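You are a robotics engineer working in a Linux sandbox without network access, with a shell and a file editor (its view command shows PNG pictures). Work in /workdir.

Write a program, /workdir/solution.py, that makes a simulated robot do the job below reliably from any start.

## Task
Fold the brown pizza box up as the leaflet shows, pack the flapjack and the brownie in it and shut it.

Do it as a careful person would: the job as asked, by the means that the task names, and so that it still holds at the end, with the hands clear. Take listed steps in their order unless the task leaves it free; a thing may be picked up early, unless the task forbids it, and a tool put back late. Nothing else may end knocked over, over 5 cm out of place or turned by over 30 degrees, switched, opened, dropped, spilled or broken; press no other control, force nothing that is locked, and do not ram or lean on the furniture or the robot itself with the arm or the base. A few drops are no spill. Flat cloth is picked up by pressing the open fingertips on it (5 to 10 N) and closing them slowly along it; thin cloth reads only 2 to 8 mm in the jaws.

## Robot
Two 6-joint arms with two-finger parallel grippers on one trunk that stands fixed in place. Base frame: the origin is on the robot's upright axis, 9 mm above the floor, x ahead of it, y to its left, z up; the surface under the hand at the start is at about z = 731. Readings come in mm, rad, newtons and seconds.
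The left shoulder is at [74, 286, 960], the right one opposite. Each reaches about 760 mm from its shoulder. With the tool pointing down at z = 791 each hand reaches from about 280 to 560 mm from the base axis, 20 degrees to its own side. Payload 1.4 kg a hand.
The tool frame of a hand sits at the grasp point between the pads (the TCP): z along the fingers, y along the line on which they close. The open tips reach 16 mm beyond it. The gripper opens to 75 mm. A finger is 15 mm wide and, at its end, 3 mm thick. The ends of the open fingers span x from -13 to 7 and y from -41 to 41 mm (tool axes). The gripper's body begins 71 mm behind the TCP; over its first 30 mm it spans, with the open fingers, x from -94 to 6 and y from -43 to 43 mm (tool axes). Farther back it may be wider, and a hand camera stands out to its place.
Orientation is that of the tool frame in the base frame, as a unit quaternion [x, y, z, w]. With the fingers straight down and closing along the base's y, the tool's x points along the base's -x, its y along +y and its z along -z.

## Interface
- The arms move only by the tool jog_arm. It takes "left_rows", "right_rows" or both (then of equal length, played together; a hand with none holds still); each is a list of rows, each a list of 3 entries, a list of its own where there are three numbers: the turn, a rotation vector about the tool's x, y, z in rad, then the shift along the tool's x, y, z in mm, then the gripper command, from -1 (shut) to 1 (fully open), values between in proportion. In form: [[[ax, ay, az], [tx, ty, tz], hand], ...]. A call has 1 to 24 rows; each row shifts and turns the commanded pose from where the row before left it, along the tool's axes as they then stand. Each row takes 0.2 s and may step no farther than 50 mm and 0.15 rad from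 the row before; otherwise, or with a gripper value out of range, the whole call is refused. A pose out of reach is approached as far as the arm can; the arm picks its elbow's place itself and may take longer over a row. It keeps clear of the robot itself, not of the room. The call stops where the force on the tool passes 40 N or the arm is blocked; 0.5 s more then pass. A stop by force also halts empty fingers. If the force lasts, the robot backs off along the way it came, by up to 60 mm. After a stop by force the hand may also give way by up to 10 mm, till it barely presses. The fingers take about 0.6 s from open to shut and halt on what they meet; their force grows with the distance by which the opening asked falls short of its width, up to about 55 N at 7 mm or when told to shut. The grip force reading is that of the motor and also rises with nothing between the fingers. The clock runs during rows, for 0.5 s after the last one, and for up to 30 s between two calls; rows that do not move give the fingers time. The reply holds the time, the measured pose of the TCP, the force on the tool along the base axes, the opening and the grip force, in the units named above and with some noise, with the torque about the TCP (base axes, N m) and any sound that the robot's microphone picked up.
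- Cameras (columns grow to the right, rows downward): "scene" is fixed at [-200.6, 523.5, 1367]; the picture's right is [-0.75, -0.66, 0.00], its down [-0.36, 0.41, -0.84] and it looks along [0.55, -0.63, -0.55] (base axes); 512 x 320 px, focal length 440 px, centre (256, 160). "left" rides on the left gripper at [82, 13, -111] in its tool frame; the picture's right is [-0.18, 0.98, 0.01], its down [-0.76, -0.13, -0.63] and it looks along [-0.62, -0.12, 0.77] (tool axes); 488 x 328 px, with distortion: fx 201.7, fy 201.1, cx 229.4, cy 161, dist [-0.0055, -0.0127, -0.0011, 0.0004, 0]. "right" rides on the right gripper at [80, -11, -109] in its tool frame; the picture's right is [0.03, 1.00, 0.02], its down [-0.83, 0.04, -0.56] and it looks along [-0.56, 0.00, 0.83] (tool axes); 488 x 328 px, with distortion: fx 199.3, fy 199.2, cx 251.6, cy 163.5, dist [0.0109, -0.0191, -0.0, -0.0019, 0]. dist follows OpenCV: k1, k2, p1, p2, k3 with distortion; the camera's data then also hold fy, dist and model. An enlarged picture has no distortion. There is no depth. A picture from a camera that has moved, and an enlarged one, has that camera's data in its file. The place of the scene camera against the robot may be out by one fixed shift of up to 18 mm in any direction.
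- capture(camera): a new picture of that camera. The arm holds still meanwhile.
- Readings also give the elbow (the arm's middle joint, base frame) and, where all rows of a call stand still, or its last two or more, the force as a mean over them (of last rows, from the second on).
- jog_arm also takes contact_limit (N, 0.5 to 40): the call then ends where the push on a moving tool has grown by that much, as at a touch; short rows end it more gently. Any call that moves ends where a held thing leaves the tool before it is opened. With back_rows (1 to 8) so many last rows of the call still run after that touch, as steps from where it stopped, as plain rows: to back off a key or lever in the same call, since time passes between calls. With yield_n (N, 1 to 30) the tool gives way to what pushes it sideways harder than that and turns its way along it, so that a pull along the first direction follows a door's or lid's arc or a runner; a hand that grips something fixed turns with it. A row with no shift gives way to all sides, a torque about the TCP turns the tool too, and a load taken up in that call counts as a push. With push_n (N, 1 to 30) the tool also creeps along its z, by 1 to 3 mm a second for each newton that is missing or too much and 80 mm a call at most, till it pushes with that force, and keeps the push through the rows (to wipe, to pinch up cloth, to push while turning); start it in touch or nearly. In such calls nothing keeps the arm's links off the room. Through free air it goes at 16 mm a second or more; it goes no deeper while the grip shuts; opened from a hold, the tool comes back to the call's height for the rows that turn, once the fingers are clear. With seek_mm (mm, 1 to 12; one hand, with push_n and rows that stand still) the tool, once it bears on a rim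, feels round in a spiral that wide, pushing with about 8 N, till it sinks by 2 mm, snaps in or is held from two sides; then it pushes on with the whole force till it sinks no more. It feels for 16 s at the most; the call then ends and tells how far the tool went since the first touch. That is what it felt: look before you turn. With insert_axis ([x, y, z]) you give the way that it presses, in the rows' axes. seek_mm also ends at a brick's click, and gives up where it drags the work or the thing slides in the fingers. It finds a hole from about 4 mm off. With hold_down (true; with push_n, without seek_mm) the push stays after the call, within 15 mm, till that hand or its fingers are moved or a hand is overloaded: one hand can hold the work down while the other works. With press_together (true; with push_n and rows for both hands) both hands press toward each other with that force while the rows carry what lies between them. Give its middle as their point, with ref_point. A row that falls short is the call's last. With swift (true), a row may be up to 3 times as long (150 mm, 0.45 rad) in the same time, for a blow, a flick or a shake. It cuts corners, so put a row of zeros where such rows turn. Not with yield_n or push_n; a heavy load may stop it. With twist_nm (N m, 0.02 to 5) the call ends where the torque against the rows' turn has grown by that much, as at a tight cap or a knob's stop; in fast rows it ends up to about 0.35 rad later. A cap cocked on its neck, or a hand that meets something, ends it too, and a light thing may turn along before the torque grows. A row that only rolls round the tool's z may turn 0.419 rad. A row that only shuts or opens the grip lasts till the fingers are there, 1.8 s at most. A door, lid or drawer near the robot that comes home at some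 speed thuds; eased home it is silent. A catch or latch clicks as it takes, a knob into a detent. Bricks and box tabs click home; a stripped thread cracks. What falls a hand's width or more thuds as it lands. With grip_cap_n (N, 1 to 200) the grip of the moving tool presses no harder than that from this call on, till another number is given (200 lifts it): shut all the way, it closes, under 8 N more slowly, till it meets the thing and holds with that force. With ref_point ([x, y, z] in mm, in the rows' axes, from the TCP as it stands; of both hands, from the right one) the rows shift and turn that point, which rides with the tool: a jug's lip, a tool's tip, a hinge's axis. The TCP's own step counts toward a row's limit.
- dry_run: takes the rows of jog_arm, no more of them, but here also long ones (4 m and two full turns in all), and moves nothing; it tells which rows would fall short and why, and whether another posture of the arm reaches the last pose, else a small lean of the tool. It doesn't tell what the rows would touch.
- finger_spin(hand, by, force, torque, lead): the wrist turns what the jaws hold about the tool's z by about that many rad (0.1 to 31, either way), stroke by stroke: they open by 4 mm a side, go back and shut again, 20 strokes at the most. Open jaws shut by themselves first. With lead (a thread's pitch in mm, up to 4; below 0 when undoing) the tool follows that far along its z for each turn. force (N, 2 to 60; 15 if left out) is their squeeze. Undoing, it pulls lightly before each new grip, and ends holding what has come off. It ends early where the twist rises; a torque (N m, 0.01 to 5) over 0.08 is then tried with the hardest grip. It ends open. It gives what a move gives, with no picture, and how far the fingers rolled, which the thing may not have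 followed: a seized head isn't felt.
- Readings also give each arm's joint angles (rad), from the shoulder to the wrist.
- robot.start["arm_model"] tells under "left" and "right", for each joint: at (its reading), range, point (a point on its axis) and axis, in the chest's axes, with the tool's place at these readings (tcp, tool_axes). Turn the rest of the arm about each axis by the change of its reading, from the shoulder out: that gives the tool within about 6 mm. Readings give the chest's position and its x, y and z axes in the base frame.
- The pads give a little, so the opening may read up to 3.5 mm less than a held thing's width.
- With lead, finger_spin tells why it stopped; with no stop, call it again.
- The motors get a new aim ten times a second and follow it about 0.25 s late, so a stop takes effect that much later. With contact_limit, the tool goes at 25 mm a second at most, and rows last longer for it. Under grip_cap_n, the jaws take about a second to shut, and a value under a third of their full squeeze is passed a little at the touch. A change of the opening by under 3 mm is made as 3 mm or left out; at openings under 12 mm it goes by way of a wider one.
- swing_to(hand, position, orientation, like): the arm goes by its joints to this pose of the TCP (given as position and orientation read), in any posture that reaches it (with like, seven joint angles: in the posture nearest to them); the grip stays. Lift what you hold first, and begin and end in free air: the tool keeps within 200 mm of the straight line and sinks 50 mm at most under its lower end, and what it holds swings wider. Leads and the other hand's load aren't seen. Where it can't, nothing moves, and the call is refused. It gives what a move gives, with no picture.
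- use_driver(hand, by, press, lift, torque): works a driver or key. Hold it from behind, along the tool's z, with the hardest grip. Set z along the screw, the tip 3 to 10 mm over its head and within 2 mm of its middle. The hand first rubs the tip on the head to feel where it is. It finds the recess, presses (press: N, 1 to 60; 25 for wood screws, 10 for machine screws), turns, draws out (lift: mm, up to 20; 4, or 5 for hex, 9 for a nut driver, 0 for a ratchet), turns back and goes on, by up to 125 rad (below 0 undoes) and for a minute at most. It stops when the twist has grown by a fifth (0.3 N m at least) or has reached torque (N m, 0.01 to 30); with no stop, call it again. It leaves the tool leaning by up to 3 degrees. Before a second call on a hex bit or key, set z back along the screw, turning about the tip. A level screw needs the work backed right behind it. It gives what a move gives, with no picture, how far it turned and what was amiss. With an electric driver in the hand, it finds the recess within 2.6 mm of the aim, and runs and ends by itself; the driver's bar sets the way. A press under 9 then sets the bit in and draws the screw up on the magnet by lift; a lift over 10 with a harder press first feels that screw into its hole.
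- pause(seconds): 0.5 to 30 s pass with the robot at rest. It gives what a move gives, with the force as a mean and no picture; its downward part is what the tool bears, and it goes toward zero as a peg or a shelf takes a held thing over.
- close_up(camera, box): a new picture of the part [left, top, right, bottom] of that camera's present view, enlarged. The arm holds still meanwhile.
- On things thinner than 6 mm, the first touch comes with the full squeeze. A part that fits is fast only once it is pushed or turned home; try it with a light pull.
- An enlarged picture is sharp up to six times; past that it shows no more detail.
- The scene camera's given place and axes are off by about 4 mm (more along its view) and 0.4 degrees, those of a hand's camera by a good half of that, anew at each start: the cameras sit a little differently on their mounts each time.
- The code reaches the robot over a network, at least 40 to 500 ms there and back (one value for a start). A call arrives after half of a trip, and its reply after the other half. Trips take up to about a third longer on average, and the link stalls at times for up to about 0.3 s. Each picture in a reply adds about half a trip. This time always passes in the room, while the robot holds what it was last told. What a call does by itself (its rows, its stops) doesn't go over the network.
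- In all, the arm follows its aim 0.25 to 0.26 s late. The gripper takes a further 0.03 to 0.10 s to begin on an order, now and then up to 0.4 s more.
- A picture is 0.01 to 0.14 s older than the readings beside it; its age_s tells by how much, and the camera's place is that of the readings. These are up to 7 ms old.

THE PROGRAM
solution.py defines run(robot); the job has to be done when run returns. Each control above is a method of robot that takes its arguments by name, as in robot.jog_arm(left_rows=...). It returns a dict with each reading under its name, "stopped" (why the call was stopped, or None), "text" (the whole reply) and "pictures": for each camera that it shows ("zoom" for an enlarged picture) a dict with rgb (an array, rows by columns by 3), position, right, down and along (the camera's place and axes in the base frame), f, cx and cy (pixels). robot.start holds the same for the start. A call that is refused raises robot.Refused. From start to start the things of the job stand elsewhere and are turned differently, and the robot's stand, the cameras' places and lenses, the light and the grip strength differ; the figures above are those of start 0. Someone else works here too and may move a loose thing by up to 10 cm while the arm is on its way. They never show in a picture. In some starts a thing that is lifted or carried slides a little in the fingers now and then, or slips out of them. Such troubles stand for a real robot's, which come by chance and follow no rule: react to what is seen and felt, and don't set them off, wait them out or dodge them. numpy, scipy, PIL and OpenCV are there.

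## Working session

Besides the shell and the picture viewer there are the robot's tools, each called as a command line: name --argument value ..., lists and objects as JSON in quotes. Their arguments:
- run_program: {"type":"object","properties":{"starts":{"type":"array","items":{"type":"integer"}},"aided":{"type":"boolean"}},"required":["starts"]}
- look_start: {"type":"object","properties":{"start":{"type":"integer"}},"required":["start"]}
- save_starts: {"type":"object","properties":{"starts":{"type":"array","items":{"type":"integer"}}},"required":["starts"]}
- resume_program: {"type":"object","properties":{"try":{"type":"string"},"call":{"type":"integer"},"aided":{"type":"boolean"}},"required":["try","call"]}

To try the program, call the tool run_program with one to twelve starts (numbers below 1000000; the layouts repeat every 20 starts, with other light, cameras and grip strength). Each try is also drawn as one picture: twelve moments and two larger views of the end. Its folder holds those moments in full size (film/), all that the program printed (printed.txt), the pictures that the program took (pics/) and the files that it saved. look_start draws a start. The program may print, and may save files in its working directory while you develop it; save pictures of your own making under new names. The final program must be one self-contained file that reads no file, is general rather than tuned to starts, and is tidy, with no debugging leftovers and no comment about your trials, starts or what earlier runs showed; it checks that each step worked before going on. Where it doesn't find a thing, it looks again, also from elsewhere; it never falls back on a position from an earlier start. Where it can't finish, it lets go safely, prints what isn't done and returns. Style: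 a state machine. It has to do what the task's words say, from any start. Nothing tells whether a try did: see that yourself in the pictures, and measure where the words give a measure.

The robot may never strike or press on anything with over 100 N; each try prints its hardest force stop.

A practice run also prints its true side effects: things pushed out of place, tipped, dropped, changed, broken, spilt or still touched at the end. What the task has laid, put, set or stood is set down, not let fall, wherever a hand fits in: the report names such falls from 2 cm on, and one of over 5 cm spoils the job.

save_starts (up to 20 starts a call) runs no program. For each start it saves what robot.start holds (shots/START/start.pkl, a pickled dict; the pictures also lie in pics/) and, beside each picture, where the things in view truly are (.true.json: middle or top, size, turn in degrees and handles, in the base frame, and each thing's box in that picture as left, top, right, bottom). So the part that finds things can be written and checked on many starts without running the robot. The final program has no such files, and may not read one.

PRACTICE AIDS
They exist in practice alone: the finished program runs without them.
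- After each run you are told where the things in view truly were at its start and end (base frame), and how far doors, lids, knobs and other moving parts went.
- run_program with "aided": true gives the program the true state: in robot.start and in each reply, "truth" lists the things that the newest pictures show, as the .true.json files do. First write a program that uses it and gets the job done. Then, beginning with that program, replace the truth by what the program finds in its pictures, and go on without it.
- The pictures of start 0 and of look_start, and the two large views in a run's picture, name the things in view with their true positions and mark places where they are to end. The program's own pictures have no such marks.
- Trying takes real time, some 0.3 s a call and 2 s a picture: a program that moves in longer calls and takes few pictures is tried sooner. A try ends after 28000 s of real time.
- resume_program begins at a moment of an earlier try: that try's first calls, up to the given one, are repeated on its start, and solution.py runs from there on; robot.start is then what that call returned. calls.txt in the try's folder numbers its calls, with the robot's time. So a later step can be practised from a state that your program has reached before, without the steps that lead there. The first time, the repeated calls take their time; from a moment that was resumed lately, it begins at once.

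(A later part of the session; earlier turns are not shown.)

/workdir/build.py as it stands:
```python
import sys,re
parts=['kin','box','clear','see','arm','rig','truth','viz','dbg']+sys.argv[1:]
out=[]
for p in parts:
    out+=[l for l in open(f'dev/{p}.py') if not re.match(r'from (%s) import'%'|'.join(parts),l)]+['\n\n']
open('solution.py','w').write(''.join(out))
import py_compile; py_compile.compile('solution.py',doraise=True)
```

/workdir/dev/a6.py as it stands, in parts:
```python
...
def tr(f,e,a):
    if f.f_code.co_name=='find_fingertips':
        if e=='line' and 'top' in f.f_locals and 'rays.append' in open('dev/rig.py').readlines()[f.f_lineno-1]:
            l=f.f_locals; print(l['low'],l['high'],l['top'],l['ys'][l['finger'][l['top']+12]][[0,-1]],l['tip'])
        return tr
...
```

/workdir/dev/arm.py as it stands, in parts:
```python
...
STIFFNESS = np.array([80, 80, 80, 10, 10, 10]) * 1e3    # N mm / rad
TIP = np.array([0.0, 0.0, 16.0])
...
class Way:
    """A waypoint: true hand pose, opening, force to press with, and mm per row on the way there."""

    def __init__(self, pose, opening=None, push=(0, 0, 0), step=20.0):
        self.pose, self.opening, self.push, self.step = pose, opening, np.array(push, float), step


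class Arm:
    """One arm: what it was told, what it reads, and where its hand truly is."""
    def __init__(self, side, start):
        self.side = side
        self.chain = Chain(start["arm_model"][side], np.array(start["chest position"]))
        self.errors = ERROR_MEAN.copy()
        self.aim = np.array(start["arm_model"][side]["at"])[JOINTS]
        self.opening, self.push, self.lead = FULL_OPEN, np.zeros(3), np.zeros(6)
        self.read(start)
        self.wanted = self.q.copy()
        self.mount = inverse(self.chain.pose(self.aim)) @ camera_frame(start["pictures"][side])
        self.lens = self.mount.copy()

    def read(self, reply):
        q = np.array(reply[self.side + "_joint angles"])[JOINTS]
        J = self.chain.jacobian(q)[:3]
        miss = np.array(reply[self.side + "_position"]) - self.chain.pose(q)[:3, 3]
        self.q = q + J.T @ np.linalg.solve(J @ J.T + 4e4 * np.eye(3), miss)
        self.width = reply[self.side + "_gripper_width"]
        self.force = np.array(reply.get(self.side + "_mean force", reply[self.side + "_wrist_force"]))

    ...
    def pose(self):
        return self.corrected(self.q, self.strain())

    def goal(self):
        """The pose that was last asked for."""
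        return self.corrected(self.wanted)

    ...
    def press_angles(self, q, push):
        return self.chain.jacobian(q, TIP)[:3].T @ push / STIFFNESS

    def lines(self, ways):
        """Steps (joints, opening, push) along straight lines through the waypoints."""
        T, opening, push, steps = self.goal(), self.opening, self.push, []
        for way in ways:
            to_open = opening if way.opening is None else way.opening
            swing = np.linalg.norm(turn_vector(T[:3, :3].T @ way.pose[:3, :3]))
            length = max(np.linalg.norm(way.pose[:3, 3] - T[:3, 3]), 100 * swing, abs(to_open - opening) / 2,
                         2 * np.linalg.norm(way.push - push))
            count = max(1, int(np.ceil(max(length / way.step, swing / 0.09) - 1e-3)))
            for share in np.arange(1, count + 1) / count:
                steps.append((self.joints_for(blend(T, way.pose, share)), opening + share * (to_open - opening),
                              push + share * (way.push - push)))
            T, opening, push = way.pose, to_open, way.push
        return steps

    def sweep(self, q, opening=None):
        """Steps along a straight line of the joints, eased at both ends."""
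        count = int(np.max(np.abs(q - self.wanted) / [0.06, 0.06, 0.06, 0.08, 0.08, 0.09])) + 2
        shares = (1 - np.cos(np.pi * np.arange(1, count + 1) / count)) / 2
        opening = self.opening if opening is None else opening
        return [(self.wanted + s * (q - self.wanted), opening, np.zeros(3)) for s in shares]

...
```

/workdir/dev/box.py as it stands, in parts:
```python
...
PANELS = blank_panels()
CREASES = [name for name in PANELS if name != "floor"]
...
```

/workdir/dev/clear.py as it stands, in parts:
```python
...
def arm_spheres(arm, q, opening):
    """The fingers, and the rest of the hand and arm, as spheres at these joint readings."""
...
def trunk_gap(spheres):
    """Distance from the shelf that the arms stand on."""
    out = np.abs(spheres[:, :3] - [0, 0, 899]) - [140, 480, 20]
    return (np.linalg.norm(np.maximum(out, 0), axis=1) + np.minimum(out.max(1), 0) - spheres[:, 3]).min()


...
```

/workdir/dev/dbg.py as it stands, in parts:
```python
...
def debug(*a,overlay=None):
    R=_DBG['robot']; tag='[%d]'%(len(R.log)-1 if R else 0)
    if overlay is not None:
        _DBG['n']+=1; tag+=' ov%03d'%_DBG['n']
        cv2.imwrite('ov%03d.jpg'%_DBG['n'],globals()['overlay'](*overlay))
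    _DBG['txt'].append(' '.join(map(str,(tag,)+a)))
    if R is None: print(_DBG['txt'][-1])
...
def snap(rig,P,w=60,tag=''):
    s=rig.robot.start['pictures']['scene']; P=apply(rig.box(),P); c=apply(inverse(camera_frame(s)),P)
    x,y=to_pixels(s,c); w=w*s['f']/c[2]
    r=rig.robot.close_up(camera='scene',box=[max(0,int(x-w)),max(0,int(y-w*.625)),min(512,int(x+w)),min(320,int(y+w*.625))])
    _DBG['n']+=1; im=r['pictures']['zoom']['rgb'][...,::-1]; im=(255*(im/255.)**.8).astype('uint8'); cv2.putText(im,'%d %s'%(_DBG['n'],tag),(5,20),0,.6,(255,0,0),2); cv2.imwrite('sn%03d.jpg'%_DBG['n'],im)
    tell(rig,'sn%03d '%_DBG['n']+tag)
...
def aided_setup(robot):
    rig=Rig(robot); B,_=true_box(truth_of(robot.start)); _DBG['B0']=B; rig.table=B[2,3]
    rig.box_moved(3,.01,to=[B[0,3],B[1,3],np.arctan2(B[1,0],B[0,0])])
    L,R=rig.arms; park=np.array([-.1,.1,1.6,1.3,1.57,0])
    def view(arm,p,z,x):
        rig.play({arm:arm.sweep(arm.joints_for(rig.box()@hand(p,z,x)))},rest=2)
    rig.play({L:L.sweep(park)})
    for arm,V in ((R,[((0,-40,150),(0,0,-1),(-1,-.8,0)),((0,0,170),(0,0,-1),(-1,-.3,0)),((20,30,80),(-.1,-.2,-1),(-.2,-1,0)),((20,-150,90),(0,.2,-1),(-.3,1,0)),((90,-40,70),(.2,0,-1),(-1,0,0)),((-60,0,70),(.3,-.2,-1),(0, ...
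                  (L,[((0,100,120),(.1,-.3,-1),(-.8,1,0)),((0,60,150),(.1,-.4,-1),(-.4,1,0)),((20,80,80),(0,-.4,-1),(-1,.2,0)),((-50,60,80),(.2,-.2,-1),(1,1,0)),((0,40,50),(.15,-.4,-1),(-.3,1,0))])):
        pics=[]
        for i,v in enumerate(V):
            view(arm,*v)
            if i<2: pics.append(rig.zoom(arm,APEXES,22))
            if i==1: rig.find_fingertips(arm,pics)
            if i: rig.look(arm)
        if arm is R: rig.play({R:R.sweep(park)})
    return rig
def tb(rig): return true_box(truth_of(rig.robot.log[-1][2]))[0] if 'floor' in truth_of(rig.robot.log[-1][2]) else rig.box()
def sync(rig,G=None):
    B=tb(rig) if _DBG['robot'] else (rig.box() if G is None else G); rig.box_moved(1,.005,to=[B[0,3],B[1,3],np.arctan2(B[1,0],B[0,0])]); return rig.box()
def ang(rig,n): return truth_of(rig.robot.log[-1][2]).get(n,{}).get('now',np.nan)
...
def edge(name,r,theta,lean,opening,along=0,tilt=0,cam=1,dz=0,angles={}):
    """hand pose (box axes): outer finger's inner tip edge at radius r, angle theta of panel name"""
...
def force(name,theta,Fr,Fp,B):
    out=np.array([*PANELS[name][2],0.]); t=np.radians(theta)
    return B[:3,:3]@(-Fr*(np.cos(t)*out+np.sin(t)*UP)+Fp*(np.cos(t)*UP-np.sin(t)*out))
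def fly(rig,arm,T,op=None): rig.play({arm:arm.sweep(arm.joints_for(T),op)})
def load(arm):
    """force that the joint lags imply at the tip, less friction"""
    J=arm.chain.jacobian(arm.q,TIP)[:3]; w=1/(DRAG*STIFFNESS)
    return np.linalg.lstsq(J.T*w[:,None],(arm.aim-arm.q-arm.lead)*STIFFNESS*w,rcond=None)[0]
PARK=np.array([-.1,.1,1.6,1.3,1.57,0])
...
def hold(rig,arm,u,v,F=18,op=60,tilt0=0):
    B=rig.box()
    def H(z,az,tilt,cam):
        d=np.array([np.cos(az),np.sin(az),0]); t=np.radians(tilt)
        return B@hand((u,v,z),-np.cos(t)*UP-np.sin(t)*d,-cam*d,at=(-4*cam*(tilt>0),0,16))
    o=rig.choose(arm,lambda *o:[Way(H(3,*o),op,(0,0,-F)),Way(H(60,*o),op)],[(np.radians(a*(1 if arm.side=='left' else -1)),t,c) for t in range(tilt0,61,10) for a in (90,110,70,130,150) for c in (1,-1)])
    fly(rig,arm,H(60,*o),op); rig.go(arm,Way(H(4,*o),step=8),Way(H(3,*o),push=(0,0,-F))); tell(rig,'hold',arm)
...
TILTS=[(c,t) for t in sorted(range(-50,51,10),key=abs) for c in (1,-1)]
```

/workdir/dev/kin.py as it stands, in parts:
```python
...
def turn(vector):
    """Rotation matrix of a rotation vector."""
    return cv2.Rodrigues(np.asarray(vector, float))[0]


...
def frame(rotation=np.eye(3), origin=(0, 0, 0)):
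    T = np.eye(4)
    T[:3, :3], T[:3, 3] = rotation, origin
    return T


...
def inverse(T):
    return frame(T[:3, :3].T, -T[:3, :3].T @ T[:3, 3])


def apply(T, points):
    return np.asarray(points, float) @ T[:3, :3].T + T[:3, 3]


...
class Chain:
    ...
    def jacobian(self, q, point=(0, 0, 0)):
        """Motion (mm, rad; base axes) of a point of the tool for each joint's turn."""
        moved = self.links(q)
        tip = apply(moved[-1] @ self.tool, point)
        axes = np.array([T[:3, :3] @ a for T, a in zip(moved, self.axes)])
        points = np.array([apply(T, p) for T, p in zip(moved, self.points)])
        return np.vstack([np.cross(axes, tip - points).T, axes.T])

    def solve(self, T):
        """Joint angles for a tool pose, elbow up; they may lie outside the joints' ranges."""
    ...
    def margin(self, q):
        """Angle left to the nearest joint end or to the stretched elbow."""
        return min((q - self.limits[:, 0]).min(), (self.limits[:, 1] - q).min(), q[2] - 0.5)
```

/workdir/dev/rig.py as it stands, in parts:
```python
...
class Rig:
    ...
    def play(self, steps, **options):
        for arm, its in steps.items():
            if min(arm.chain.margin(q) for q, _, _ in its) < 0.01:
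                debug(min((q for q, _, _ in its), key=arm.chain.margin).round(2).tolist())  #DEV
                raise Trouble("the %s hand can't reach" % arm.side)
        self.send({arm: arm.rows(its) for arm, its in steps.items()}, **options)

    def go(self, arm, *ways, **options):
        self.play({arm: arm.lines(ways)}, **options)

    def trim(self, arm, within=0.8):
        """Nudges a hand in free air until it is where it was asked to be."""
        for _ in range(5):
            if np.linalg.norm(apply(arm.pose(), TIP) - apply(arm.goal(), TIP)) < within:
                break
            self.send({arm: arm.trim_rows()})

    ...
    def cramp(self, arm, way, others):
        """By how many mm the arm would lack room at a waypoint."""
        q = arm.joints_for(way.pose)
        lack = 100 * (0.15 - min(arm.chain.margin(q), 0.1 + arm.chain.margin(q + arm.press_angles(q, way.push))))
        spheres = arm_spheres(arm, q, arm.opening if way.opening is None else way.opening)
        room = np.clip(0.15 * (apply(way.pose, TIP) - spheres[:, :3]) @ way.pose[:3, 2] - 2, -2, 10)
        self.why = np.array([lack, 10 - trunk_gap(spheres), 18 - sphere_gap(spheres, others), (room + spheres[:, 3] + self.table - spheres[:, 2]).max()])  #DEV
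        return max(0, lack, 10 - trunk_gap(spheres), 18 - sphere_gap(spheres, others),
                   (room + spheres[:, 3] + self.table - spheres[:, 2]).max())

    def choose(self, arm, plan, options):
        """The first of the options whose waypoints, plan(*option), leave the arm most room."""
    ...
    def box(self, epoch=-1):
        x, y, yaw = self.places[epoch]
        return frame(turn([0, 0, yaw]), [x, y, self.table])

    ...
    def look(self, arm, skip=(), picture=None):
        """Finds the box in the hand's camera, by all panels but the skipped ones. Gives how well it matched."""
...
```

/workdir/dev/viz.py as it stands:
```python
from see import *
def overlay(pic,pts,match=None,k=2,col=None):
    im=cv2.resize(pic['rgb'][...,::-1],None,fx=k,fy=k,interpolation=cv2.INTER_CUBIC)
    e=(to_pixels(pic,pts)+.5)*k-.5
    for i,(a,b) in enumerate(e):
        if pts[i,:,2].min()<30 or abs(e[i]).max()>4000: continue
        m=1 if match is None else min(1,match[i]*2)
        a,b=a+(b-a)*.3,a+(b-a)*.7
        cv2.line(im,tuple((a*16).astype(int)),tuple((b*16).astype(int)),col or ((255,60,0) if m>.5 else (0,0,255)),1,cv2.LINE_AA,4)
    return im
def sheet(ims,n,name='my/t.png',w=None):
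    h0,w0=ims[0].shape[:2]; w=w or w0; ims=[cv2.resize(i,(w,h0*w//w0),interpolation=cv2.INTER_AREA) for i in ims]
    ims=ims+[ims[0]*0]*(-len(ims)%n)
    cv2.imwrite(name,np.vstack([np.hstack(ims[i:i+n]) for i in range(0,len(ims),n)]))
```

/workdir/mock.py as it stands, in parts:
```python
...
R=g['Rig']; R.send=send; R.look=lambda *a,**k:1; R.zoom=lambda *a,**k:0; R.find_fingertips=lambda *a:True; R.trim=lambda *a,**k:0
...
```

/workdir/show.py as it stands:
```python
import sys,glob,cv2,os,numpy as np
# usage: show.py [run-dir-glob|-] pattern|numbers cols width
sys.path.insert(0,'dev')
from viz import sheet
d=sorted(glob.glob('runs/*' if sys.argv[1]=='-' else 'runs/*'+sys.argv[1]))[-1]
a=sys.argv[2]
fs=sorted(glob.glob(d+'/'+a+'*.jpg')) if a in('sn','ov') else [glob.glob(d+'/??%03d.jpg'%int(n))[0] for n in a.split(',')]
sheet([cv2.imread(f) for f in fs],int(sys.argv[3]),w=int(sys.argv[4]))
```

```bash
cd /workdir
cat > dev/e5.py <<'EOF'
def main(robot):
    rig=aided_setup(robot); L,R=rig.arms; A=R; n='side+'; Lr=48; op=50
    hold(rig,L,-40,55,20,75,tilt0=40)
    lean,F,tilt,cam=10,4.5,0,1; B=sync(rig)
    E=lambda r,t,dz=0,l=None,o=op:B@edge(n,r,t,lean if l is None else l,o,-30,tilt,cam,dz)
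    at=apply(inverse(E(Lr,0)),apply(B,[134.5,-30,1.5]))
    def P():
        p=apply(inverse(tb(rig))@A.pose(),at*[1,A.width/op,1])[[0,2]]-[86.5,1.5]; return np.array([np.hypot(*p),np.degrees(np.arctan2(p[1],p[0]))])
    def rep(t): debug(t,ang(rig,n),P(),((A.aim-A.q)*1000).round(),load(A))
    fly(rig,A,E(Lr+8,0,dz=30),op); rig.go(A,Way(E(Lr+5,0,dz=3),step=8),Way(E(Lr+4,0,-1.5),push=(0,0,-7),step=4))
    rig.go(A,Way(E(Lr+4,0,-1.5),push=(0,0,-1.5)),Way(E(Lr,0,-1.5),push=force(n,0,F+1,-1.5,B),step=3)); rep('bite')
    for t in (8,14,20,26,32,40,50,60,80,100):
        rig.go(A,Way(E(Lr-max(t-30,0)*.15,t),push=force(n,t,F*np.clip((60-t)/35,0,1),0,B),step=2)); rep(t)
        if t in (40,): snap(rig,(100,-30,20),80)
    for t,l in ((120,0),(140,0),(155,0),(170,0)):
        rig.go(A,Way(E(34,t,3*(t>130),l,0),0,step=4)); rep(t)
    rig.go(A,Way(A.goal(),push=(0,0,-8))); snap(rig,(60,0,20),150); rep('press')
    for t,l in ((140,0),(100,0),(50,12)):
        rig.go(A,Way(E(40,t,3*(t>130),l,0),0,step=4)); rep(t)
    snap(rig,(60,0,20),150)
EOF
python3 build.py e5 && python3 mock.py 2
```

```text
[0] ! choose left [1.57, 40.0, -1.0] 0.0 [ -93.5  -53.2 -140.2   -4.2]
2 ok 77.60000000000001 s
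```

run_program --starts '[2]' --aided true

```text
start 2: the program ran to its end; ended at 112 s after 54 calls; force stops 0; side effects: bake box is still touched; picture: runs/015_start2/film.png
truly, at the start (base frame, mm): brown pizza box middle [313.0, -177.0, 744.0], turned -175.0 degrees; flapjack middle [279.0, 183.0, 763.0], turned 91.0 degrees; brown pizza box inside top [313.0, -178.0, 745.0], turned -175.0 degrees; brownie middle [364.0, 166.0, 763.0], turned 86.0 degrees; brown pizza box front wall middle [303.0, -61.0, 744.0], turned to -0.0 degrees (shut 90.0, open 0.0); brown pizza box wall top middle [300.0, -34.0, 744.0], turned to -0.0 degrees (shut 90.0, open 0.0); brown pizza box left side middle [423.0, -167.0, 744.0], turned to 0.0 degrees (shut 90.0, open 0.0); brown pizza box right side middle [202.0, -186.0, 744.0], turned to 0.0 degrees (shut 90.0, open 0.0); brown pizza box inner wall middle [298.0, -7.0, 744.0], turned to 0.0 degrees (shut 90.0, open 0.0); brown pizza box left front ear middle [413.0, -50.0, 744.0], turned to -0.0 degrees (shut 90.0, open 0.0); brown pizza box right front ear middle [192.0, -69.0, 744.0], turned to -0.0 degrees (shut 90.0, open 0.0); brown pizza box back wall middle [323.0, -292.0, 744.0], turned to -0.0 degrees (shut 90.0, open 0.0); brown pizza box left back ear middle [433.0, -282.0, 744.0], turned to 0.0 degrees (shut 90.0, open 0.0); brown pizza box right back ear middle [212.0, -301.0, 744.0], turned to 0.0 degrees (shut 90.0, open 0.0); brown pizza box lid middle [332.0, -402.0, 744.0], turned to 0.0 degrees (shut 90.0, open 0.0); yellow t-shirt middle [597.0, -61.0, 774.0], its own corners (two of the hem, then the upper outer ends) [[518.0, -67.0, 744.0], [590.0, -57.0, 744.0],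 [647.0, -158.0, 744.0], [541.0, 15.0, 744.0]], the middle of its top edge [681.0, -82.0, 747.0], 21% lying open
truly, at the end (base frame, mm): brown pizza box middle [312.0, -178.0, 744.0], turned -175.0 degrees; flapjack middle [279.0, 183.0, 763.0], turned 91.0 degrees; brown pizza box inside top [313.0, -179.0, 745.0], turned -175.0 degrees; brown pizza box left side middle [423.0, -168.0, 744.0], turned to 0.2 degrees (shut 90.0, open 0.0); brown pizza box front wall middle [303.0, -62.0, 744.0], turned to 0.0 degrees (shut 90.0, open 0.0); brown pizza box right front ear middle [193.0, -70.0, 744.0], turned to 0.0 degrees (shut 90.0, open 0.0); brown pizza box wall top middle [301.0, -35.0, 744.0], turned to -0.0 degrees (shut 90.0, open 0.0); brown pizza box left back ear middle [432.0, -283.0, 744.0], turned to -0.0 degrees (shut 90.0, open 0.0); brown pizza box right side middle [202.0, -187.0, 744.0], turned to 0.0 degrees (shut 90.0, open 0.0); brown pizza box inner wall middle [298.0, -8.0, 744.0], turned to -0.0 degrees (shut 90.0, open 0.0); brown pizza box back wall middle [322.0, -293.0, 744.0], turned to 0.0 degrees (shut 90.0, open 0.0); brown pizza box left front ear middle [413.0, -51.0, 744.0], turned to -0.0 degrees (shut 90.0, open 0.0); brown pizza box right back ear middle [212.0, -302.0, 744.0], turned to 0.0 degrees (shut 90.0, open 0.0); brown pizza box left lid wing middle [432.0, -398.0, 744.0], turned to -0.0 degrees (shut 90.0, open 0.0); yellow t-shirt middle [597.0, -61.0, 774.0], its own corners (two of the hem, then the upper outer ends) [[518.0, -67.0, 744.0], [590.0, -57.0, 744.0], [647.0, -158.0, 744.0], [541.0, 15.0, 744.0]], the middle of its top edge [681.0, -82.0, 747.0], 21% lying open; brown pizza box lid middle [331.0, -403.0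, 744.0], turned to -0.0 degrees (shut 90.0, open 0.0)
truly, parts that move: brown pizza box front wall turns from 90 (shut) to 0 (open) degrees: -0 at the start, -0 to -0 on the way, 0 at the end; brown pizza box wall top turns from 90 (shut) to 0 (open) degrees: -0 at the start, -0 to -0 on the way, -0 at the end; brown pizza box left side turns from 90 (shut) to 0 (open) degrees: 0 at the start, 0 to 6.9 on the way, 0.2 at the end; brown pizza box right side turns from 90 (shut) to 0 (open) degrees: 0 at the start, 0 to 0 on the way, 0 at the end; brown pizza box inner wall turns from 90 (shut) to 0 (open) degrees: 0 at the start, 0 to 0 on the way, -0 at the end; brown pizza box left front ear turns from 90 (shut) to 0 (open) degrees: -0 at the start, -0 to -0 on the way, -0 at the end; brown pizza box right front ear turns from 90 (shut) to 0 (open) degrees: -0 at the start, -0 to -0 on the way, 0 at the end; brown pizza box back wall turns from 90 (shut) to 0 (open) degrees: -0 at the start, -0 to -0 on the way, 0 at the end
```

```bash
cd /workdir && grep -v ' look ' $(ls -d runs/*|tail -1)/debug.txt; python3 show.py - sn 3 400
```

```text
[5] lens right [-1.7  0.   4.7]
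[20] lens left [-2.1 -1.2  0. ]
[28] ! choose left [1.57, 40.0, -1.0] 0.0 [ -96.   -53.  -136.8   -4.2]
[30] hold box [-0.  0.  0.] 0.0 tilt 0 {} tip [-43.6  61.8  -1.7] err [-3.6  9.9 -7.3] F [-1.8  4.3 24.6] lag [  0. 130.  69. 184.  55.   7.] w 74.8
[33] bite 0.0 [45.9 -1.3] [ 38.   6.  35. 119.  24. -18.] [-5.8  1.1 -5.4]
[34] 8 0.0 [45.1  0.2] [ 37. -16.   6. 136.  21. -14.] [-5.1  0.5 -1.8]
[35] 14 0.5 [45.6  0.8] [ 36. -27.  15. 144.  20. -14.] [-5.3  0.3 -0.4]
[36] 20 4.4 [45.2  4.9] [ 36. -29.  25. 147.  22. -12.] [-5.3  0.1 -0.2]
[37] 26 6.9 [45.4  7.8] [ 37. -36.  28. 146.  23. -10.] [-5.3  0.   0.1]
[38] 32 0.2 [16.1 54.3] [ 30. -31.   4.  17.  20. -11.] [-0.7  0.8 -1.2]
[39] 40 0.2 [21.6 65.8] [ 31. -34.   8.  -7.  19.  -8.] [ 0.   1.1 -2.4]
[40] sn010  box [-0.3 -0.5 -0. ] -0.2 tilt 0 {}
[41] 50 0.2 [29.6 62.8] [ 31. -33.   8.  -7.  16.  -2.] [ 0.1  1.2 -2.4]
[42] 60 0.2 [37.6 58.3] [ 30. -28.   1.  -3.  11.   2.] [-0.6  1.  -1. ]
[43] 80 0.2 [34.5 79.5] [ 28. -32.   6.  -2.   7.  -1.] [-0.6  0.8 -0.7]
[44] 100 0.2 [ 32.5 104.7] [ 30. -28.   1.  -1.   5.  -1.] [-0.6  0.8 -0.8]
[45] 120 0.2 [ 31.4 128.3] [ 31. -29.   2.  -4.  23.   2.] [-0.3  0.9 -1.9]
[46] 140 0.2 [ 35.  143.7] [ 30. -26.   1.  -3.  20.   0.] [-0.3  0.9 -1.8]
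[47] 155 0.2 [ 33.7 153.8] [30. 14.  2.  3. 22. -1.] [-0.5  0.9 -2.2]
[48] 170 0.2 [ 33.8 169.2] [29. 18. -2.  7. 22. -4.] [-0.7  0.8 -1.8]
[50] sn011  box [-0.3 -0.8 -0. ] -0.1 tilt 0 {}
[50] press 0.2 [  38.9 -180. ] [ 25.  28.  14.  24.  41. -10.] [-1.1  0.1 -4.7]
[51] 140 0.2 [ 39.2 142.3] [ 23. -27. -25.  22.   8. -15.] [-0.6  1.3 -1. ]
[52] 100 0.2 [ 38.2 101.7] [ 16.  25. -33.  22.   8. -35.] [-0.5  1.4 -1.4]
[53] 50 0.2 [39.9 47.6] [ 19.  23. -31.  26.   2. -22.] [-1.   0.9 -2.8]
[54] sn012  box [-0.2 -0.9 -0. ] -0.0 tilt 0 {}
```

```bash
cd /workdir
cat > dev/a7.py <<'EOF'
import pickle,json,sys; sys.path.insert(0,'dev')
from dbg import *
for d in sys.argv[1:]:
  log=pickle.load(open(d+'/log.pkl','rb')); s=log[0][2]; A=Arm('right',s); T=A.chain.pose(A.aim); print(d,(A.aim-A.q)*1000,s['arm_model']['right']['at'])
  for n,k,r in log[1:34]:
    if 'right_rows' in k:
        for sp,sh,g in k['right_rows']: T=T@frame(turn(sp),sh)
        A.read(r); print(((A.chain.solve(T)-A.q)*1000).round(),A.force,r['right_torque'])
print(r['text'])
EOF
python3 dev/a7.py runs/015_start2 runs/013_start9
```

```text
runs/015_start2 [-0.1 -0.5 -0.6 -0.1 -0.1 -0.3] [0.54297, 0.26686, 0.0, 1.62769, 1.24599, 1.55893, 0.52465]
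[ -7. -28.  15. -10.  11. -14.] [5.8 3.9 0.8] [0.05, 0.09, -0.09]
[ 11.  19. -20.  11.   9.  15.] [-5.7 -4.1 -2.1] [0.08, -0.05, 0.1]
[  9.  17. -15.  -8.  13. -17.] [-5.3 -5.2  0.6] [-0.03, 0.07, -0.09]
[ -4. -26.  16. -15. -19.  28.] [ 6.4 -0.8 -0.8] [-0.06, 0.07, 0.06]
[ -7. -22.  12. -10. -16.  15.] [ 6.1 -1.2 -1.4] [-0.05, 0.06, 0.11]
[  8.  22. -15. -20.  12. -16.] [-6.6 -2.6  0.9] [0.04, 0.11, -0.08]
[ 31. -27.  26.  -9.  27. -31.] [ 3.2  4.6 -1.6] [0.01, 0.1, -0.06]
[ 27.  20. -36.  15.   2.  10.] [-6.   1.6 -3.5] [-0.1, -0.07, 0.09]
[ 33.  23. -23.  -1.  26.   8.] [-7.7 -1.6  1.4] [0.08, 0.1, 0.1]
[ 33.  50.  21. -26.  49.   5.] [-0.4 -2.6 10.3] [0.01, -0.04, 0.03]
[ 38.   6.  35. 119.  24. -18.] [ 7.8 -0.2  2.4] [-0.02, -0.23, 0.01]
runs/013_start9 [-0.5 -0.5  0.8 -0.1 -0.2  0.6] [0.48974, 0.1967, 0.0, 1.43676, 1.5057, 1.57272, 0.47665]
[ -7.  18.  18. -19. -12. -16.] [-0.4  0.7  2.8] [-0.08, 0.07, -0.1]
[  8.  20. -14.   9. -10.  14.] [-7.2 -4.  -2.2] [-0.01, -0.08, 0.08]
[  7.  27. -17.  15.  14. -16.] [-8.  -5.5  0.3] [0.12, -0.04, -0.12]
[-10. -28.  16. -16. -22.  21.] [ 7.4 -0.3 -1.4] [-0.07, 0.09, 0.06]
[ -5. -24.  16. -17. -19.  14.] [ 6.2 -1.7 -1.3] [-0.06, 0.07, 0.04]
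[ 11.  21. -16. -12.  14. -12.] [-7.4 -2.   0.8] [0.1, 0.15, -0.07]
[  4. -26.  15. -16.  16. -16.] [ 4.4  4.1 -1.8] [0.04, 0.13, -0.1]
[ -9. -18. -20.  13. -15.  16.] [ 0.8  0.5 -4. ] [-0.12, -0.05, 0.06]
[ -5.  29. -15.  -7. -21.  14.] [-5.7  0.6  2.2] [-0.1, 0.1, 0.1]
[  8.  24.  10. -15. -14.  10.] [-0.1 -1.1  2.2] [-0.07, 0.09, 0.05]
[  7.  25. -14. -13. -14. -13.] [-6.7  1.1  1.8] [-0.08, 0.11, -0.06]
time_s: 77.4
left_position: [370.6, -80.5, 759.7]
left_orientation: [0.718, 0.649, -0.196, 0.159]
left_wrist_force: [-0.8, -0.6, 20.8]
left_torque: [-0.07, -0.58, 0.14]
left_gripper_width: 59.6
left_gripper_force: 0.0
left_joint angles: [0.815, 0.89, 0.0, 1.463, 0.459, 1.175, -0.789]
left_elbow: [214.1, 135.9, 1126.0]
right_position: [465.1, -306.5, 767.9]
right_orientation: [0.12, 0.987, 0.104, -0.006]
right_wrist_force: [-6.7, 1.1, 1.8]
right_torque: [-0.08, 0.11, -0.06]
right_gripper_width: 50.0
right_gripper_force: 0.1
right_joint angles: [-0.113, 0.904, 0.0, 1.401, 0.846, 1.363, 0.126]
right_elbow: [286.1, -326.1, 1122.9]
right joints allow a turn about the tool's z of: [1.92, -2.269]
chest position: [-0.4, 0.0, 960.1]
chest axes: [[1.0, 0.0, 0.0004], [0.0, 1.0, -0.0001], [-0.0004, 0.0001, 1.0]]
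```

```bash
cd /workdir && cat > dev/a7.py <<'EOF'
import pickle,json,sys; sys.path.insert(0,'dev')
from dbg import *
for d in sys.argv[1:]:
 for h in ('right','left'):
  log=pickle.load(open(d+'/log.pkl','rb')); s=log[0][2]; A=Arm(h,s); T=A.chain.pose(A.aim); E=[];I=[]
  for i,(n,k,r) in enumerate(log):
    if n=='jog_arm':
        for sp,sh,g in k.get(h+'_rows',[]): T=T@frame(turn(sp),sh)
        A.read(r); w=np.r_[A.force,np.array(r[h+'_torque'])*1000]; lag=-A.chain.jacobian(A.q).T@w/STIFFNESS
        E.append((A.chain.solve(T)-A.q-lag)*1000); I.append(i)
        x=[l for l in r['text'].split('\n') if not l.startswith(('left_','right_','time','chest')) and 'allow' not in l]
        if x and h=='right': print(i,x)
  E=np.array(E); print(d,h)
  if '015' in d and h=='right':
    for i,e in list(zip(I,E))[3:17]: print(i,e.round(),[k for k in log[i][1]],len(log[i][1].get('right_rows',[])),log[i][2]['time_s'])
  print(E[:6].mean(0),E[-12:].mean(0),E[-12:].std(0))
print(r.keys())
EOF
python3 dev/a7.py runs/015_start2 runs/013_start9
```

```text
runs/015_start2 right
7 [  2.  27.  17. 173.  15.  11.] ['right_rows'] 16 13.6
9 [  -6.  -33.  -11. -164.  -13.   40.] ['right_rows'] 24 19.5
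10 [  -7.  -26.  -12. -155.  -14.   27.] ['right_rows'] 8 21.9
12 [  4.  31.  16. 159.  20. -17.] ['right_rows'] 18 26.6
14 [  35.  -32.    2. -133.    5.  -36.] ['right_rows'] 22 32.1
16 [ 31.  27.  -9. 152.  -2.   3.] ['right_rows'] 21 37.5
17 [ 33.  29.  -5. 166.  -8.   3.] ['left_rows'] 0 42.4
19 [ 31.  28.  -6. 170.  -2.   2.] ['left_rows'] 0 44.8
22 [ 31.  30.  -4. 166.   1.   2.] ['left_rows'] 0 49.2
24 [ 34.  28.  -4. 177. -15.   2.] ['left_rows'] 0 55.2
25 [ 31.  29.  -6. 166.  -4.   2.] ['left_rows'] 0 57.2
27 [ 32.  29.  -5. 165.  -9.   2.] ['left_rows'] 0 61.5
29 [ 32.  29.  -6. 157. -12.   3.] ['left_rows'] 0 64.9
30 [ 31.  29.  -6. 165.   0.   3.] ['left_rows'] 0 68.1
[ -0.5  -6.4  -1.3 -22.7  -2.5  11.1] [ 23.5 -10.9 -14.1 -45.   27.7  -1.8] [  3.3  24.6   9.5 132.3  21.2  27.7]
runs/015_start2 left
[  0.8   6.5   0.8 -25.5  21.1  -5.3] [ -2.    2.    5.1  16.2 -10.7  -1.9] [ 3.1  4.4  3.7 15.6  8.4  4.3]
runs/013_start9 right
[-3.5  2.9  4.8 14.4 -5.7 15.2] [ -2.    2.1   5.   16.3 -22.7  -5.5] [ 5.5  7.6  5.6 42.7 28.2  9.6]
runs/013_start9 left
[   3.3  -28.6  -17.3 -152.    12.9    1.3] [ -1.  -12.2  -3.6 -39.8   2.5   0.2] [  6.3  21.   15.8 126.2  10.    8.1]
dict_keys(['stopped', 'text', 'time_s', 'left_position', 'left_orientation', 'left_wrist_force', 'left_torque', 'left_gripper_width', 'left_gripper_force', 'left_joint angles', 'left_elbow', 'right_position', 'right_orientation', 'right_wrist_force', 'right_torque', 'right_gripper_width', 'right_gripper_force', 'right_joint angles', 'right_elbow', "left joints allow a turn about the tool's z of", 'chest position', 'chest axes', 'truth', 'pictures'])
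```

```bash
cd /workdir && cat > dev/a7.py <<'EOF'
import pickle,json,sys; sys.path.insert(0,'dev')
from dbg import *
np.set_printoptions(precision=2)
log=pickle.load(open('runs/015_start2/log.pkl','rb')); s=log[0][2]; h='right'; A=Arm(h,s); T=A.chain.pose(A.aim)
for i,(n,k,r) in enumerate(log[:17]):
    if 'right_rows' in k:
        G=[];M=[]
        for sp,sh,g in k['right_rows']:
            T=T@frame(turn(sp),sh); q=A.chain.solve(T); G.append(trunk_gap(arm_spheres(A,q,75))); M.append(A.chain.margin(q))
        A.read(r); print(i,len(G),round(r['time_s']-t0-len(G)*.2,1),round(min(G)),round(min(M),2),q,T[:3,3]-r['right_position'],[l for l in r['text'].split('\n') if 'allow' in l][0][-16:])
    t0=r.get('time_s',0) or (t0 if i else 0)
print(log[14][2]['text'][-420:])
EOF
python3 dev/a7.py; sed -n 12,16p runs/015_start2/calls.txt | cut -c1-200
```

```text
2 14 0.8 138 0.31 [ 0.37  0.17  1.93  1.03  1.58 -0.4 ] [ 0.85 -4.15  3.98]  [2.618, -1.745]
4 8 1.0 142 0.39 [0.45 0.25 1.77 1.15 1.57 0.08] [ 1.37  3.15 -0.36]  [2.094, -2.269]
7 16 1.6 135 0.41 [ 0.72  0.57  1.73  0.97  1.7  -0.73] [ 4.33  4.2  -2.45]  [2.967, -1.222]
9 24 1.1 111 0.57 [-0.16  0.33  2.02  0.82  1.45  0.64] [2.24 2.61 4.68]  [1.396, -2.793]
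10 8 0.8 133 0.72 [-0.32  0.29  2.07  0.79  1.41  0.9 ] [1.48 0.58 4.34]  [1.047, -3.142]
12 18 1.1 130 0.75 [0.29 0.4  1.94 0.52 1.65 0.2 ] [ 7.02  2.31 -3.6 ] : [1.92, -2.269]
14 22 1.1 19 0.57 [ 1.04  0.05  2.48  0.5   1.94 -0.59] [-2.14 -0.42  3.36] of: [2.793, 0.0]
16 21 1.2 22 0.22 [-0.11  0.12  1.59  1.31  1.56  0.01] [5.89 7.13 3.58]  [2.094, -2.094]
ght_wrist_force: [2.9, 4.7, -1.5]
right_mean force: [3.17, 4.6, -1.62]
right_torque: [0.01, 0.1, -0.06]
right_gripper_width: 75.1
right_gripper_force: 0.1
right_joint angles: [1.011, 0.075, 0.0, 2.456, 0.506, 1.913, -0.559]
right_elbow: [81.1, -265.8, 1222.9]
right joints allow a turn about the tool's z of: [2.793, 0.0]
chest position: [-0.0, 0.1, 960.1]
chest axes: [[1.0, 0.0, 0.0], [0.0, 1.0, 0.0], [0.0, 0.0, 1.0]]
12 26.6 s jog_arm
13 26.8 s capture
14 32.1 s jog_arm
15 32.3 s capture
16 37.5 s jog_arm
```

```bash
cd /workdir
python3 - <<'EOF'
s=open('dev/arm.py').read()
s=s.replace('''    """A waypoint: true hand pose, opening, force to press with, and mm per row on the way there."""

    def __init__(self, pose, opening=None, push=(0, 0, 0), step=20.0):
        self.pose, self.opening, self.push, self.step = pose, opening, np.array(push, float), step
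''','''    """A waypoint: true hand pose, opening, force to press with at a point of the hand, and mm per row."""

    def __init__(self, pose, opening=None, push=(0, 0, 0), step=20.0, at=TIP):
        self.pose, self.opening, self.step = pose, opening, step
        self.push = np.r_[push, np.cross(pose[:3, :3] @ (at - TIP), push)]
''')
s=s.replace("FULL_OPEN, np.zeros(3), np.zeros(6)","FULL_OPEN, np.zeros(6), np.zeros(6)").replace("jacobian(q, TIP)[:3].T @ push","jacobian(q, TIP).T @ push")
s=s.replace("norm(way.push - push))","norm((way.push - push)[:3]))").replace("opening, np.zeros(3)) for s","opening, np.zeros(6)) for s")
open('dev/arm.py','w').write(s)
s=open('dev/rig.py').read()
s=s.replace("10 - trunk_gap","26 - trunk_gap")
s=s.replace('''    def trim(self''','''    def reset(self, arm):
        """Tells the robot anew, as an absolute pose, where an arm in free air is meant to be."""
        T = arm.chain.pose(arm.aim)
        reply = self.robot.swing_to(hand=arm.side, position=T[:3, 3].tolist(), like=np.insert(arm.aim, 2, 0).tolist(),
                                    orientation=Rotation.from_matrix(T[:3, :3]).as_quat().tolist())
        arm.read(reply)

    def trim(self''')
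open('dev/rig.py','w').write(s)
s=open('dev/dbg.py').read()
s=s.replace("((-60,0,70),(.3,-.2,-1),(0,-1,0))","((-20,0,70),(.2,-.2,-1),(0,-1,0))")
open('dev/dbg.py','w').write(s)
s=open('mock.py').read()
s=s.replace("R.trim=","R.reset=R.trim=").replace("d[1]<0","d[1]<24")
open('mock.py','w').write(s)
EOF
cat > dev/e6.py <<'EOF'
LEN={'side':48,'wing':39.5,'flap':39.6}
def main(robot):
    rig=aided_setup(robot); L,R=rig.arms; A=R; rig.play({L:L.sweep(PARK)})
    lag=lambda:((A.aim-A.q)*1000).round()
    for n,G,N,al in (('side+',10,24,0),('side-',7,20,0),('wing+',13,28,0),('wing-',10,20,0),('flap',10,24,0)):
      try:
        B=sync(rig); Lr=LEN[n[:4]]; w=70; d=w-Lr; out=np.array([*PANELS[n][2],0.]); C=np.array([*PANELS[n][1],1.5])
        def K(t,cam,tilt,w0=None,extra=0):
            c,s=np.cos(np.radians(t)),np.sin(np.radians(t)); v=np.array([d+Lr*c+1.5*s,Lr*s-1.5*c-1.5]); W=np.hypot(*v)
            T=edge(n,-d,0,-np.degrees(np.arctan2(v[1],v[0]))+extra,-(w0 or W),al,tilt,cam,1.5); return B@T
        cam,tilt=rig.choose(A,lambda c,ti:[Way(K(0,c,ti,extra=3),75),Way(K(70,c,ti),60)],TILTS)
        E=lambda r,t,dz=0,l=5,o=75:B@edge(n,r,t,l,o,al,tilt,cam,dz)
        fa=np.array([0,-cam*35,16.])
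        def rep(t):
            T=inverse(tb(rig))@A.pose(); a,b=[apply(T,[0,k*cam*A.width/2,16])-C for k in (-1,1)]
            debug(n,t,ang(rig,n),'A',np.array([a@out,a[2]]),'B',np.array([np.hypot(b@out,b[2]),np.degrees(np.arctan2(b[2],b@out))]),A.width,robot.log[-1][2].get('right_gripper_force'),lag(),A.force)
        fly(rig,A,E(Lr+5,0,dz=90),75); rig.reset(A); debug(lag()); rig.look(A,skip=[k for k in CREASES if 'side' in k or 'ear' in k or 'wing' in k]); B=rig.box()
        rig.go(A,Way(E(Lr+5,0,dz=4),step=10)); rig.trim(A)
        rig.go(A,Way(E(Lr+4,0,-1.5,3),step=3),Way(K(0,cam,tilt,75),push=(0,0,-N),at=fa*[1,.8,1],step=8)); rep('press')
        rig.go(A,Way(K(0,cam,tilt),0,push=(0,0,-N),at=fa*[1,.8,1],step=100),grip_cap_n=G,rest=6); rep('shut')
        if A.width>60:
          for t in (4,8,14,25,45,70):
            rig.go(A,Way(K(t,cam,tilt),push=(0,0,-N),at=fa,step=3)); rep(t)
            if A.width<45: break
        snap(rig,C+20*out,120)
        rig.go(A,Way(A.goal(),min(A.width+12,75),push=(0,0,-N),at=fa,step=100),grip_cap_n=200,rest=4); rep('open')
        rig.go(A,Way(A.goal()),Way(frame(origin=(0,0,50))@A.goal(),75)); rep('free')
      except Trouble as e: debug('!',n,e)
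EOF
python3 build.py e6 && python3 mock.py 2 9
```

```text
close: hands 126 trunk 3 margin 0.22 ['rig=aided_setup(robot); L,R=rig.arms; A=']
[0] ! choose right [1, -10] 2.2 [  -4.3  -13.4 -344.4    2.2]
[0] ! choose right [1, -10] 2.2 [ -13.1    0.8 -361.6    2.2]
close: hands 372 trunk 2 margin 0.22 ['fly(rig,A,E(Lr+5,0,dz=90),75); rig.reset']
close: hands 388 trunk 17 margin 0.22 ['rig.go(A,Way(E(Lr+5,0,dz=4),step=10)); r']
close: hands 376 trunk 9 margin 0.22 ['rig.go(A,Way(A.goal()),Way(frame(origin=']
[0] ! choose right [1, -10] 2.2 [ -34.4  -57.6 -570.6    2.2]
[0] ! choose right [-1, -10] 2.2 [ -15.2  -32.7 -602.4    2.2]
[0] ! choose right [-1, -10] 2.2 [ -48.9  -79.2 -554.1    2.2]
2 ok 115.0 s
close: hands 354 trunk 177 margin 0.03 ['rig=aided_setup(robot); L,R=rig.arms; A=']
[0] ! choose right [-1, 20] 2.3 [ -34.3  -54.4 -386.4    2.2]
[0] ! choose right [1, -20] 2.2 [ -11.6  -51.  -364.4    2.2]
[0] ! choose right [1, -10] 2.2 [ -30.   -54.8 -562.3    2.2]
[0] ! choose right [1, -10] 2.2 [  -6.1  -39.5 -528.6    2.2]
[0] ! choose right [-1, 10] 2.3 [ -61.   -42.9 -538.1    2.2]
9 ok 112.80000000000001 s
```

run_program --starts '[9]' --aided true

```text
start 9: the program ran to its end; ended at 216 s after 105 calls; force stops 0; side effects: none; picture: runs/016_start9/film.png
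truly, at the start (base frame, mm): brown pizza box middle [367.0, -165.0, 742.0], turned 173.0 degrees; flapjack middle [423.0, 169.0, 761.0], turned 75.0 degrees; brown pizza box inside top [367.0, -167.0, 744.0], turned 173.0 degrees; brownie middle [338.0, 215.0, 761.0], turned -106.0 degrees; brown pizza box right side middle [257.0, -151.0, 742.0], turned to 0.0 degrees (shut 90.0, open 0.0); brown pizza box right front ear middle [272.0, -35.0, 742.0], turned to -0.0 degrees (shut 90.0, open 0.0); brown pizza box front wall middle [382.0, -50.0, 742.0], turned to -0.0 degrees (shut 90.0, open 0.0); brown pizza box right back ear middle [243.0, -265.0, 742.0], turned to 0.0 degrees (shut 90.0, open 0.0); brown pizza box back wall middle [353.0, -280.0, 742.0], turned to -0.0 degrees (shut 90.0, open 0.0); brown pizza box wall top middle [385.0, -23.0, 742.0], turned to -0.0 degrees (shut 90.0, open 0.0); brown pizza box inner wall middle [388.0, 4.0, 742.0], turned to 0.0 degrees (shut 90.0, open 0.0); brown pizza box left side middle [477.0, -179.0, 742.0], turned to 0.0 degrees (shut 90.0, open 0.0); brown pizza box left front ear middle [492.0, -62.0, 742.0], turned to -0.0 degrees (shut 90.0, open 0.0); brown pizza box left back ear middle [462.0, -293.0, 742.0], turned to 0.0 degrees (shut 90.0, open 0.0); brown pizza box right lid wing middle [239.0, -380.0, 742.0], turned to 0.0 degrees (shut 90.0, open 0.0); brown pizza box lid middle [339.0, -389.0, 742.0], turned to 0.0 degrees (shut 90.0, open 0.0)
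truly, at the end (base frame, mm): brown pizza box middle [377.0, -162.0, 743.0], turned 173.0 degrees; brown pizza box inside top [377.0, -164.0, 744.0], turned 173.0 degrees; brown pizza box lid flap middle [337.0, -490.0, 751.0], turned to 26.8 degrees (shut 90.0, open 0.0); brown pizza box lid middle [350.0, -387.0, 742.0], turned to 0.0 degrees (shut 90.0, open 0.0); brown pizza box left lid wing middle [450.0, -402.0, 743.0], turned to 0.2 degrees (shut 90.0, open 0.0); brown pizza box right lid wing middle [250.0, -378.0, 743.0], turned to 0.1 degrees (shut 90.0, open 0.0); brown pizza box back wall middle [363.0, -277.0, 743.0], turned to -0.0 degrees (shut 90.0, open 0.0); brown pizza box left back ear middle [473.0, -290.0, 743.0], turned to 0.0 degrees (shut 90.0, open 0.0); brown pizza box right back ear middle [254.0, -263.0, 743.0], turned to 0.0 degrees (shut 90.0, open 0.0); tray bake board middle [384.0, 174.0, 746.0], turned -115.0 degrees; box leaflet middle [683.0, -459.0, 874.0], turned -87.0 degrees; brown pizza box left side middle [487.0, -176.0, 743.0], turned to 0.0 degrees (shut 90.0, open 0.0); brown pizza box right side middle [268.0, -149.0, 743.0], turned to 0.0 degrees (shut 90.0, open 0.0); brown pizza box inner wall middle [398.0, 7.0, 743.0], turned to 0.0 degrees (shut 90.0, open 0.0); brown pizza box front wall middle [392.0, -47.0, 743.0], turned to 0.0 degrees (shut 90.0, open 0.0); brown pizza box wall top middle [395.0, -20.0, 743.0], turned to -0.0 degrees (shut 90.0, open 0.0)
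truly, parts that move: brown pizza box right side turns from 90 (shut) to 0 (open) degrees: 0 at the start, -0.1 to 0 on the way, 0 at the end; brown pizza box right front ear turns from 90 (shut) to 0 (open) degrees: -0 at the start, -0 to -0 on the way, 0 at the end; brown pizza box front wall turns from 90 (shut) to 0 (open) degrees: -0 at the start, -0 to -0 on the way, 0 at the end; brown pizza box right back ear turns from 90 (shut) to 0 (open) degrees: 0 at the start, 0 to 0 on the way, 0 at the end; brown pizza box back wall turns from 90 (shut) to 0 (open) degrees: -0 at the start, -0.1 to -0 on the way, -0 at the end; brown pizza box wall top turns from 90 (shut) to 0 (open) degrees: -0 at the start, -0 to -0 on the way, -0 at the end; brown pizza box inner wall turns from 90 (shut) to 0 (open) degrees: 0 at the start, 0 to 0 on the way, 0 at the end; brown pizza box left side turns from 90 (shut) to 0 (open) degrees: 0 at the start, 0 to 12.2 on the way, 0 at the end
```

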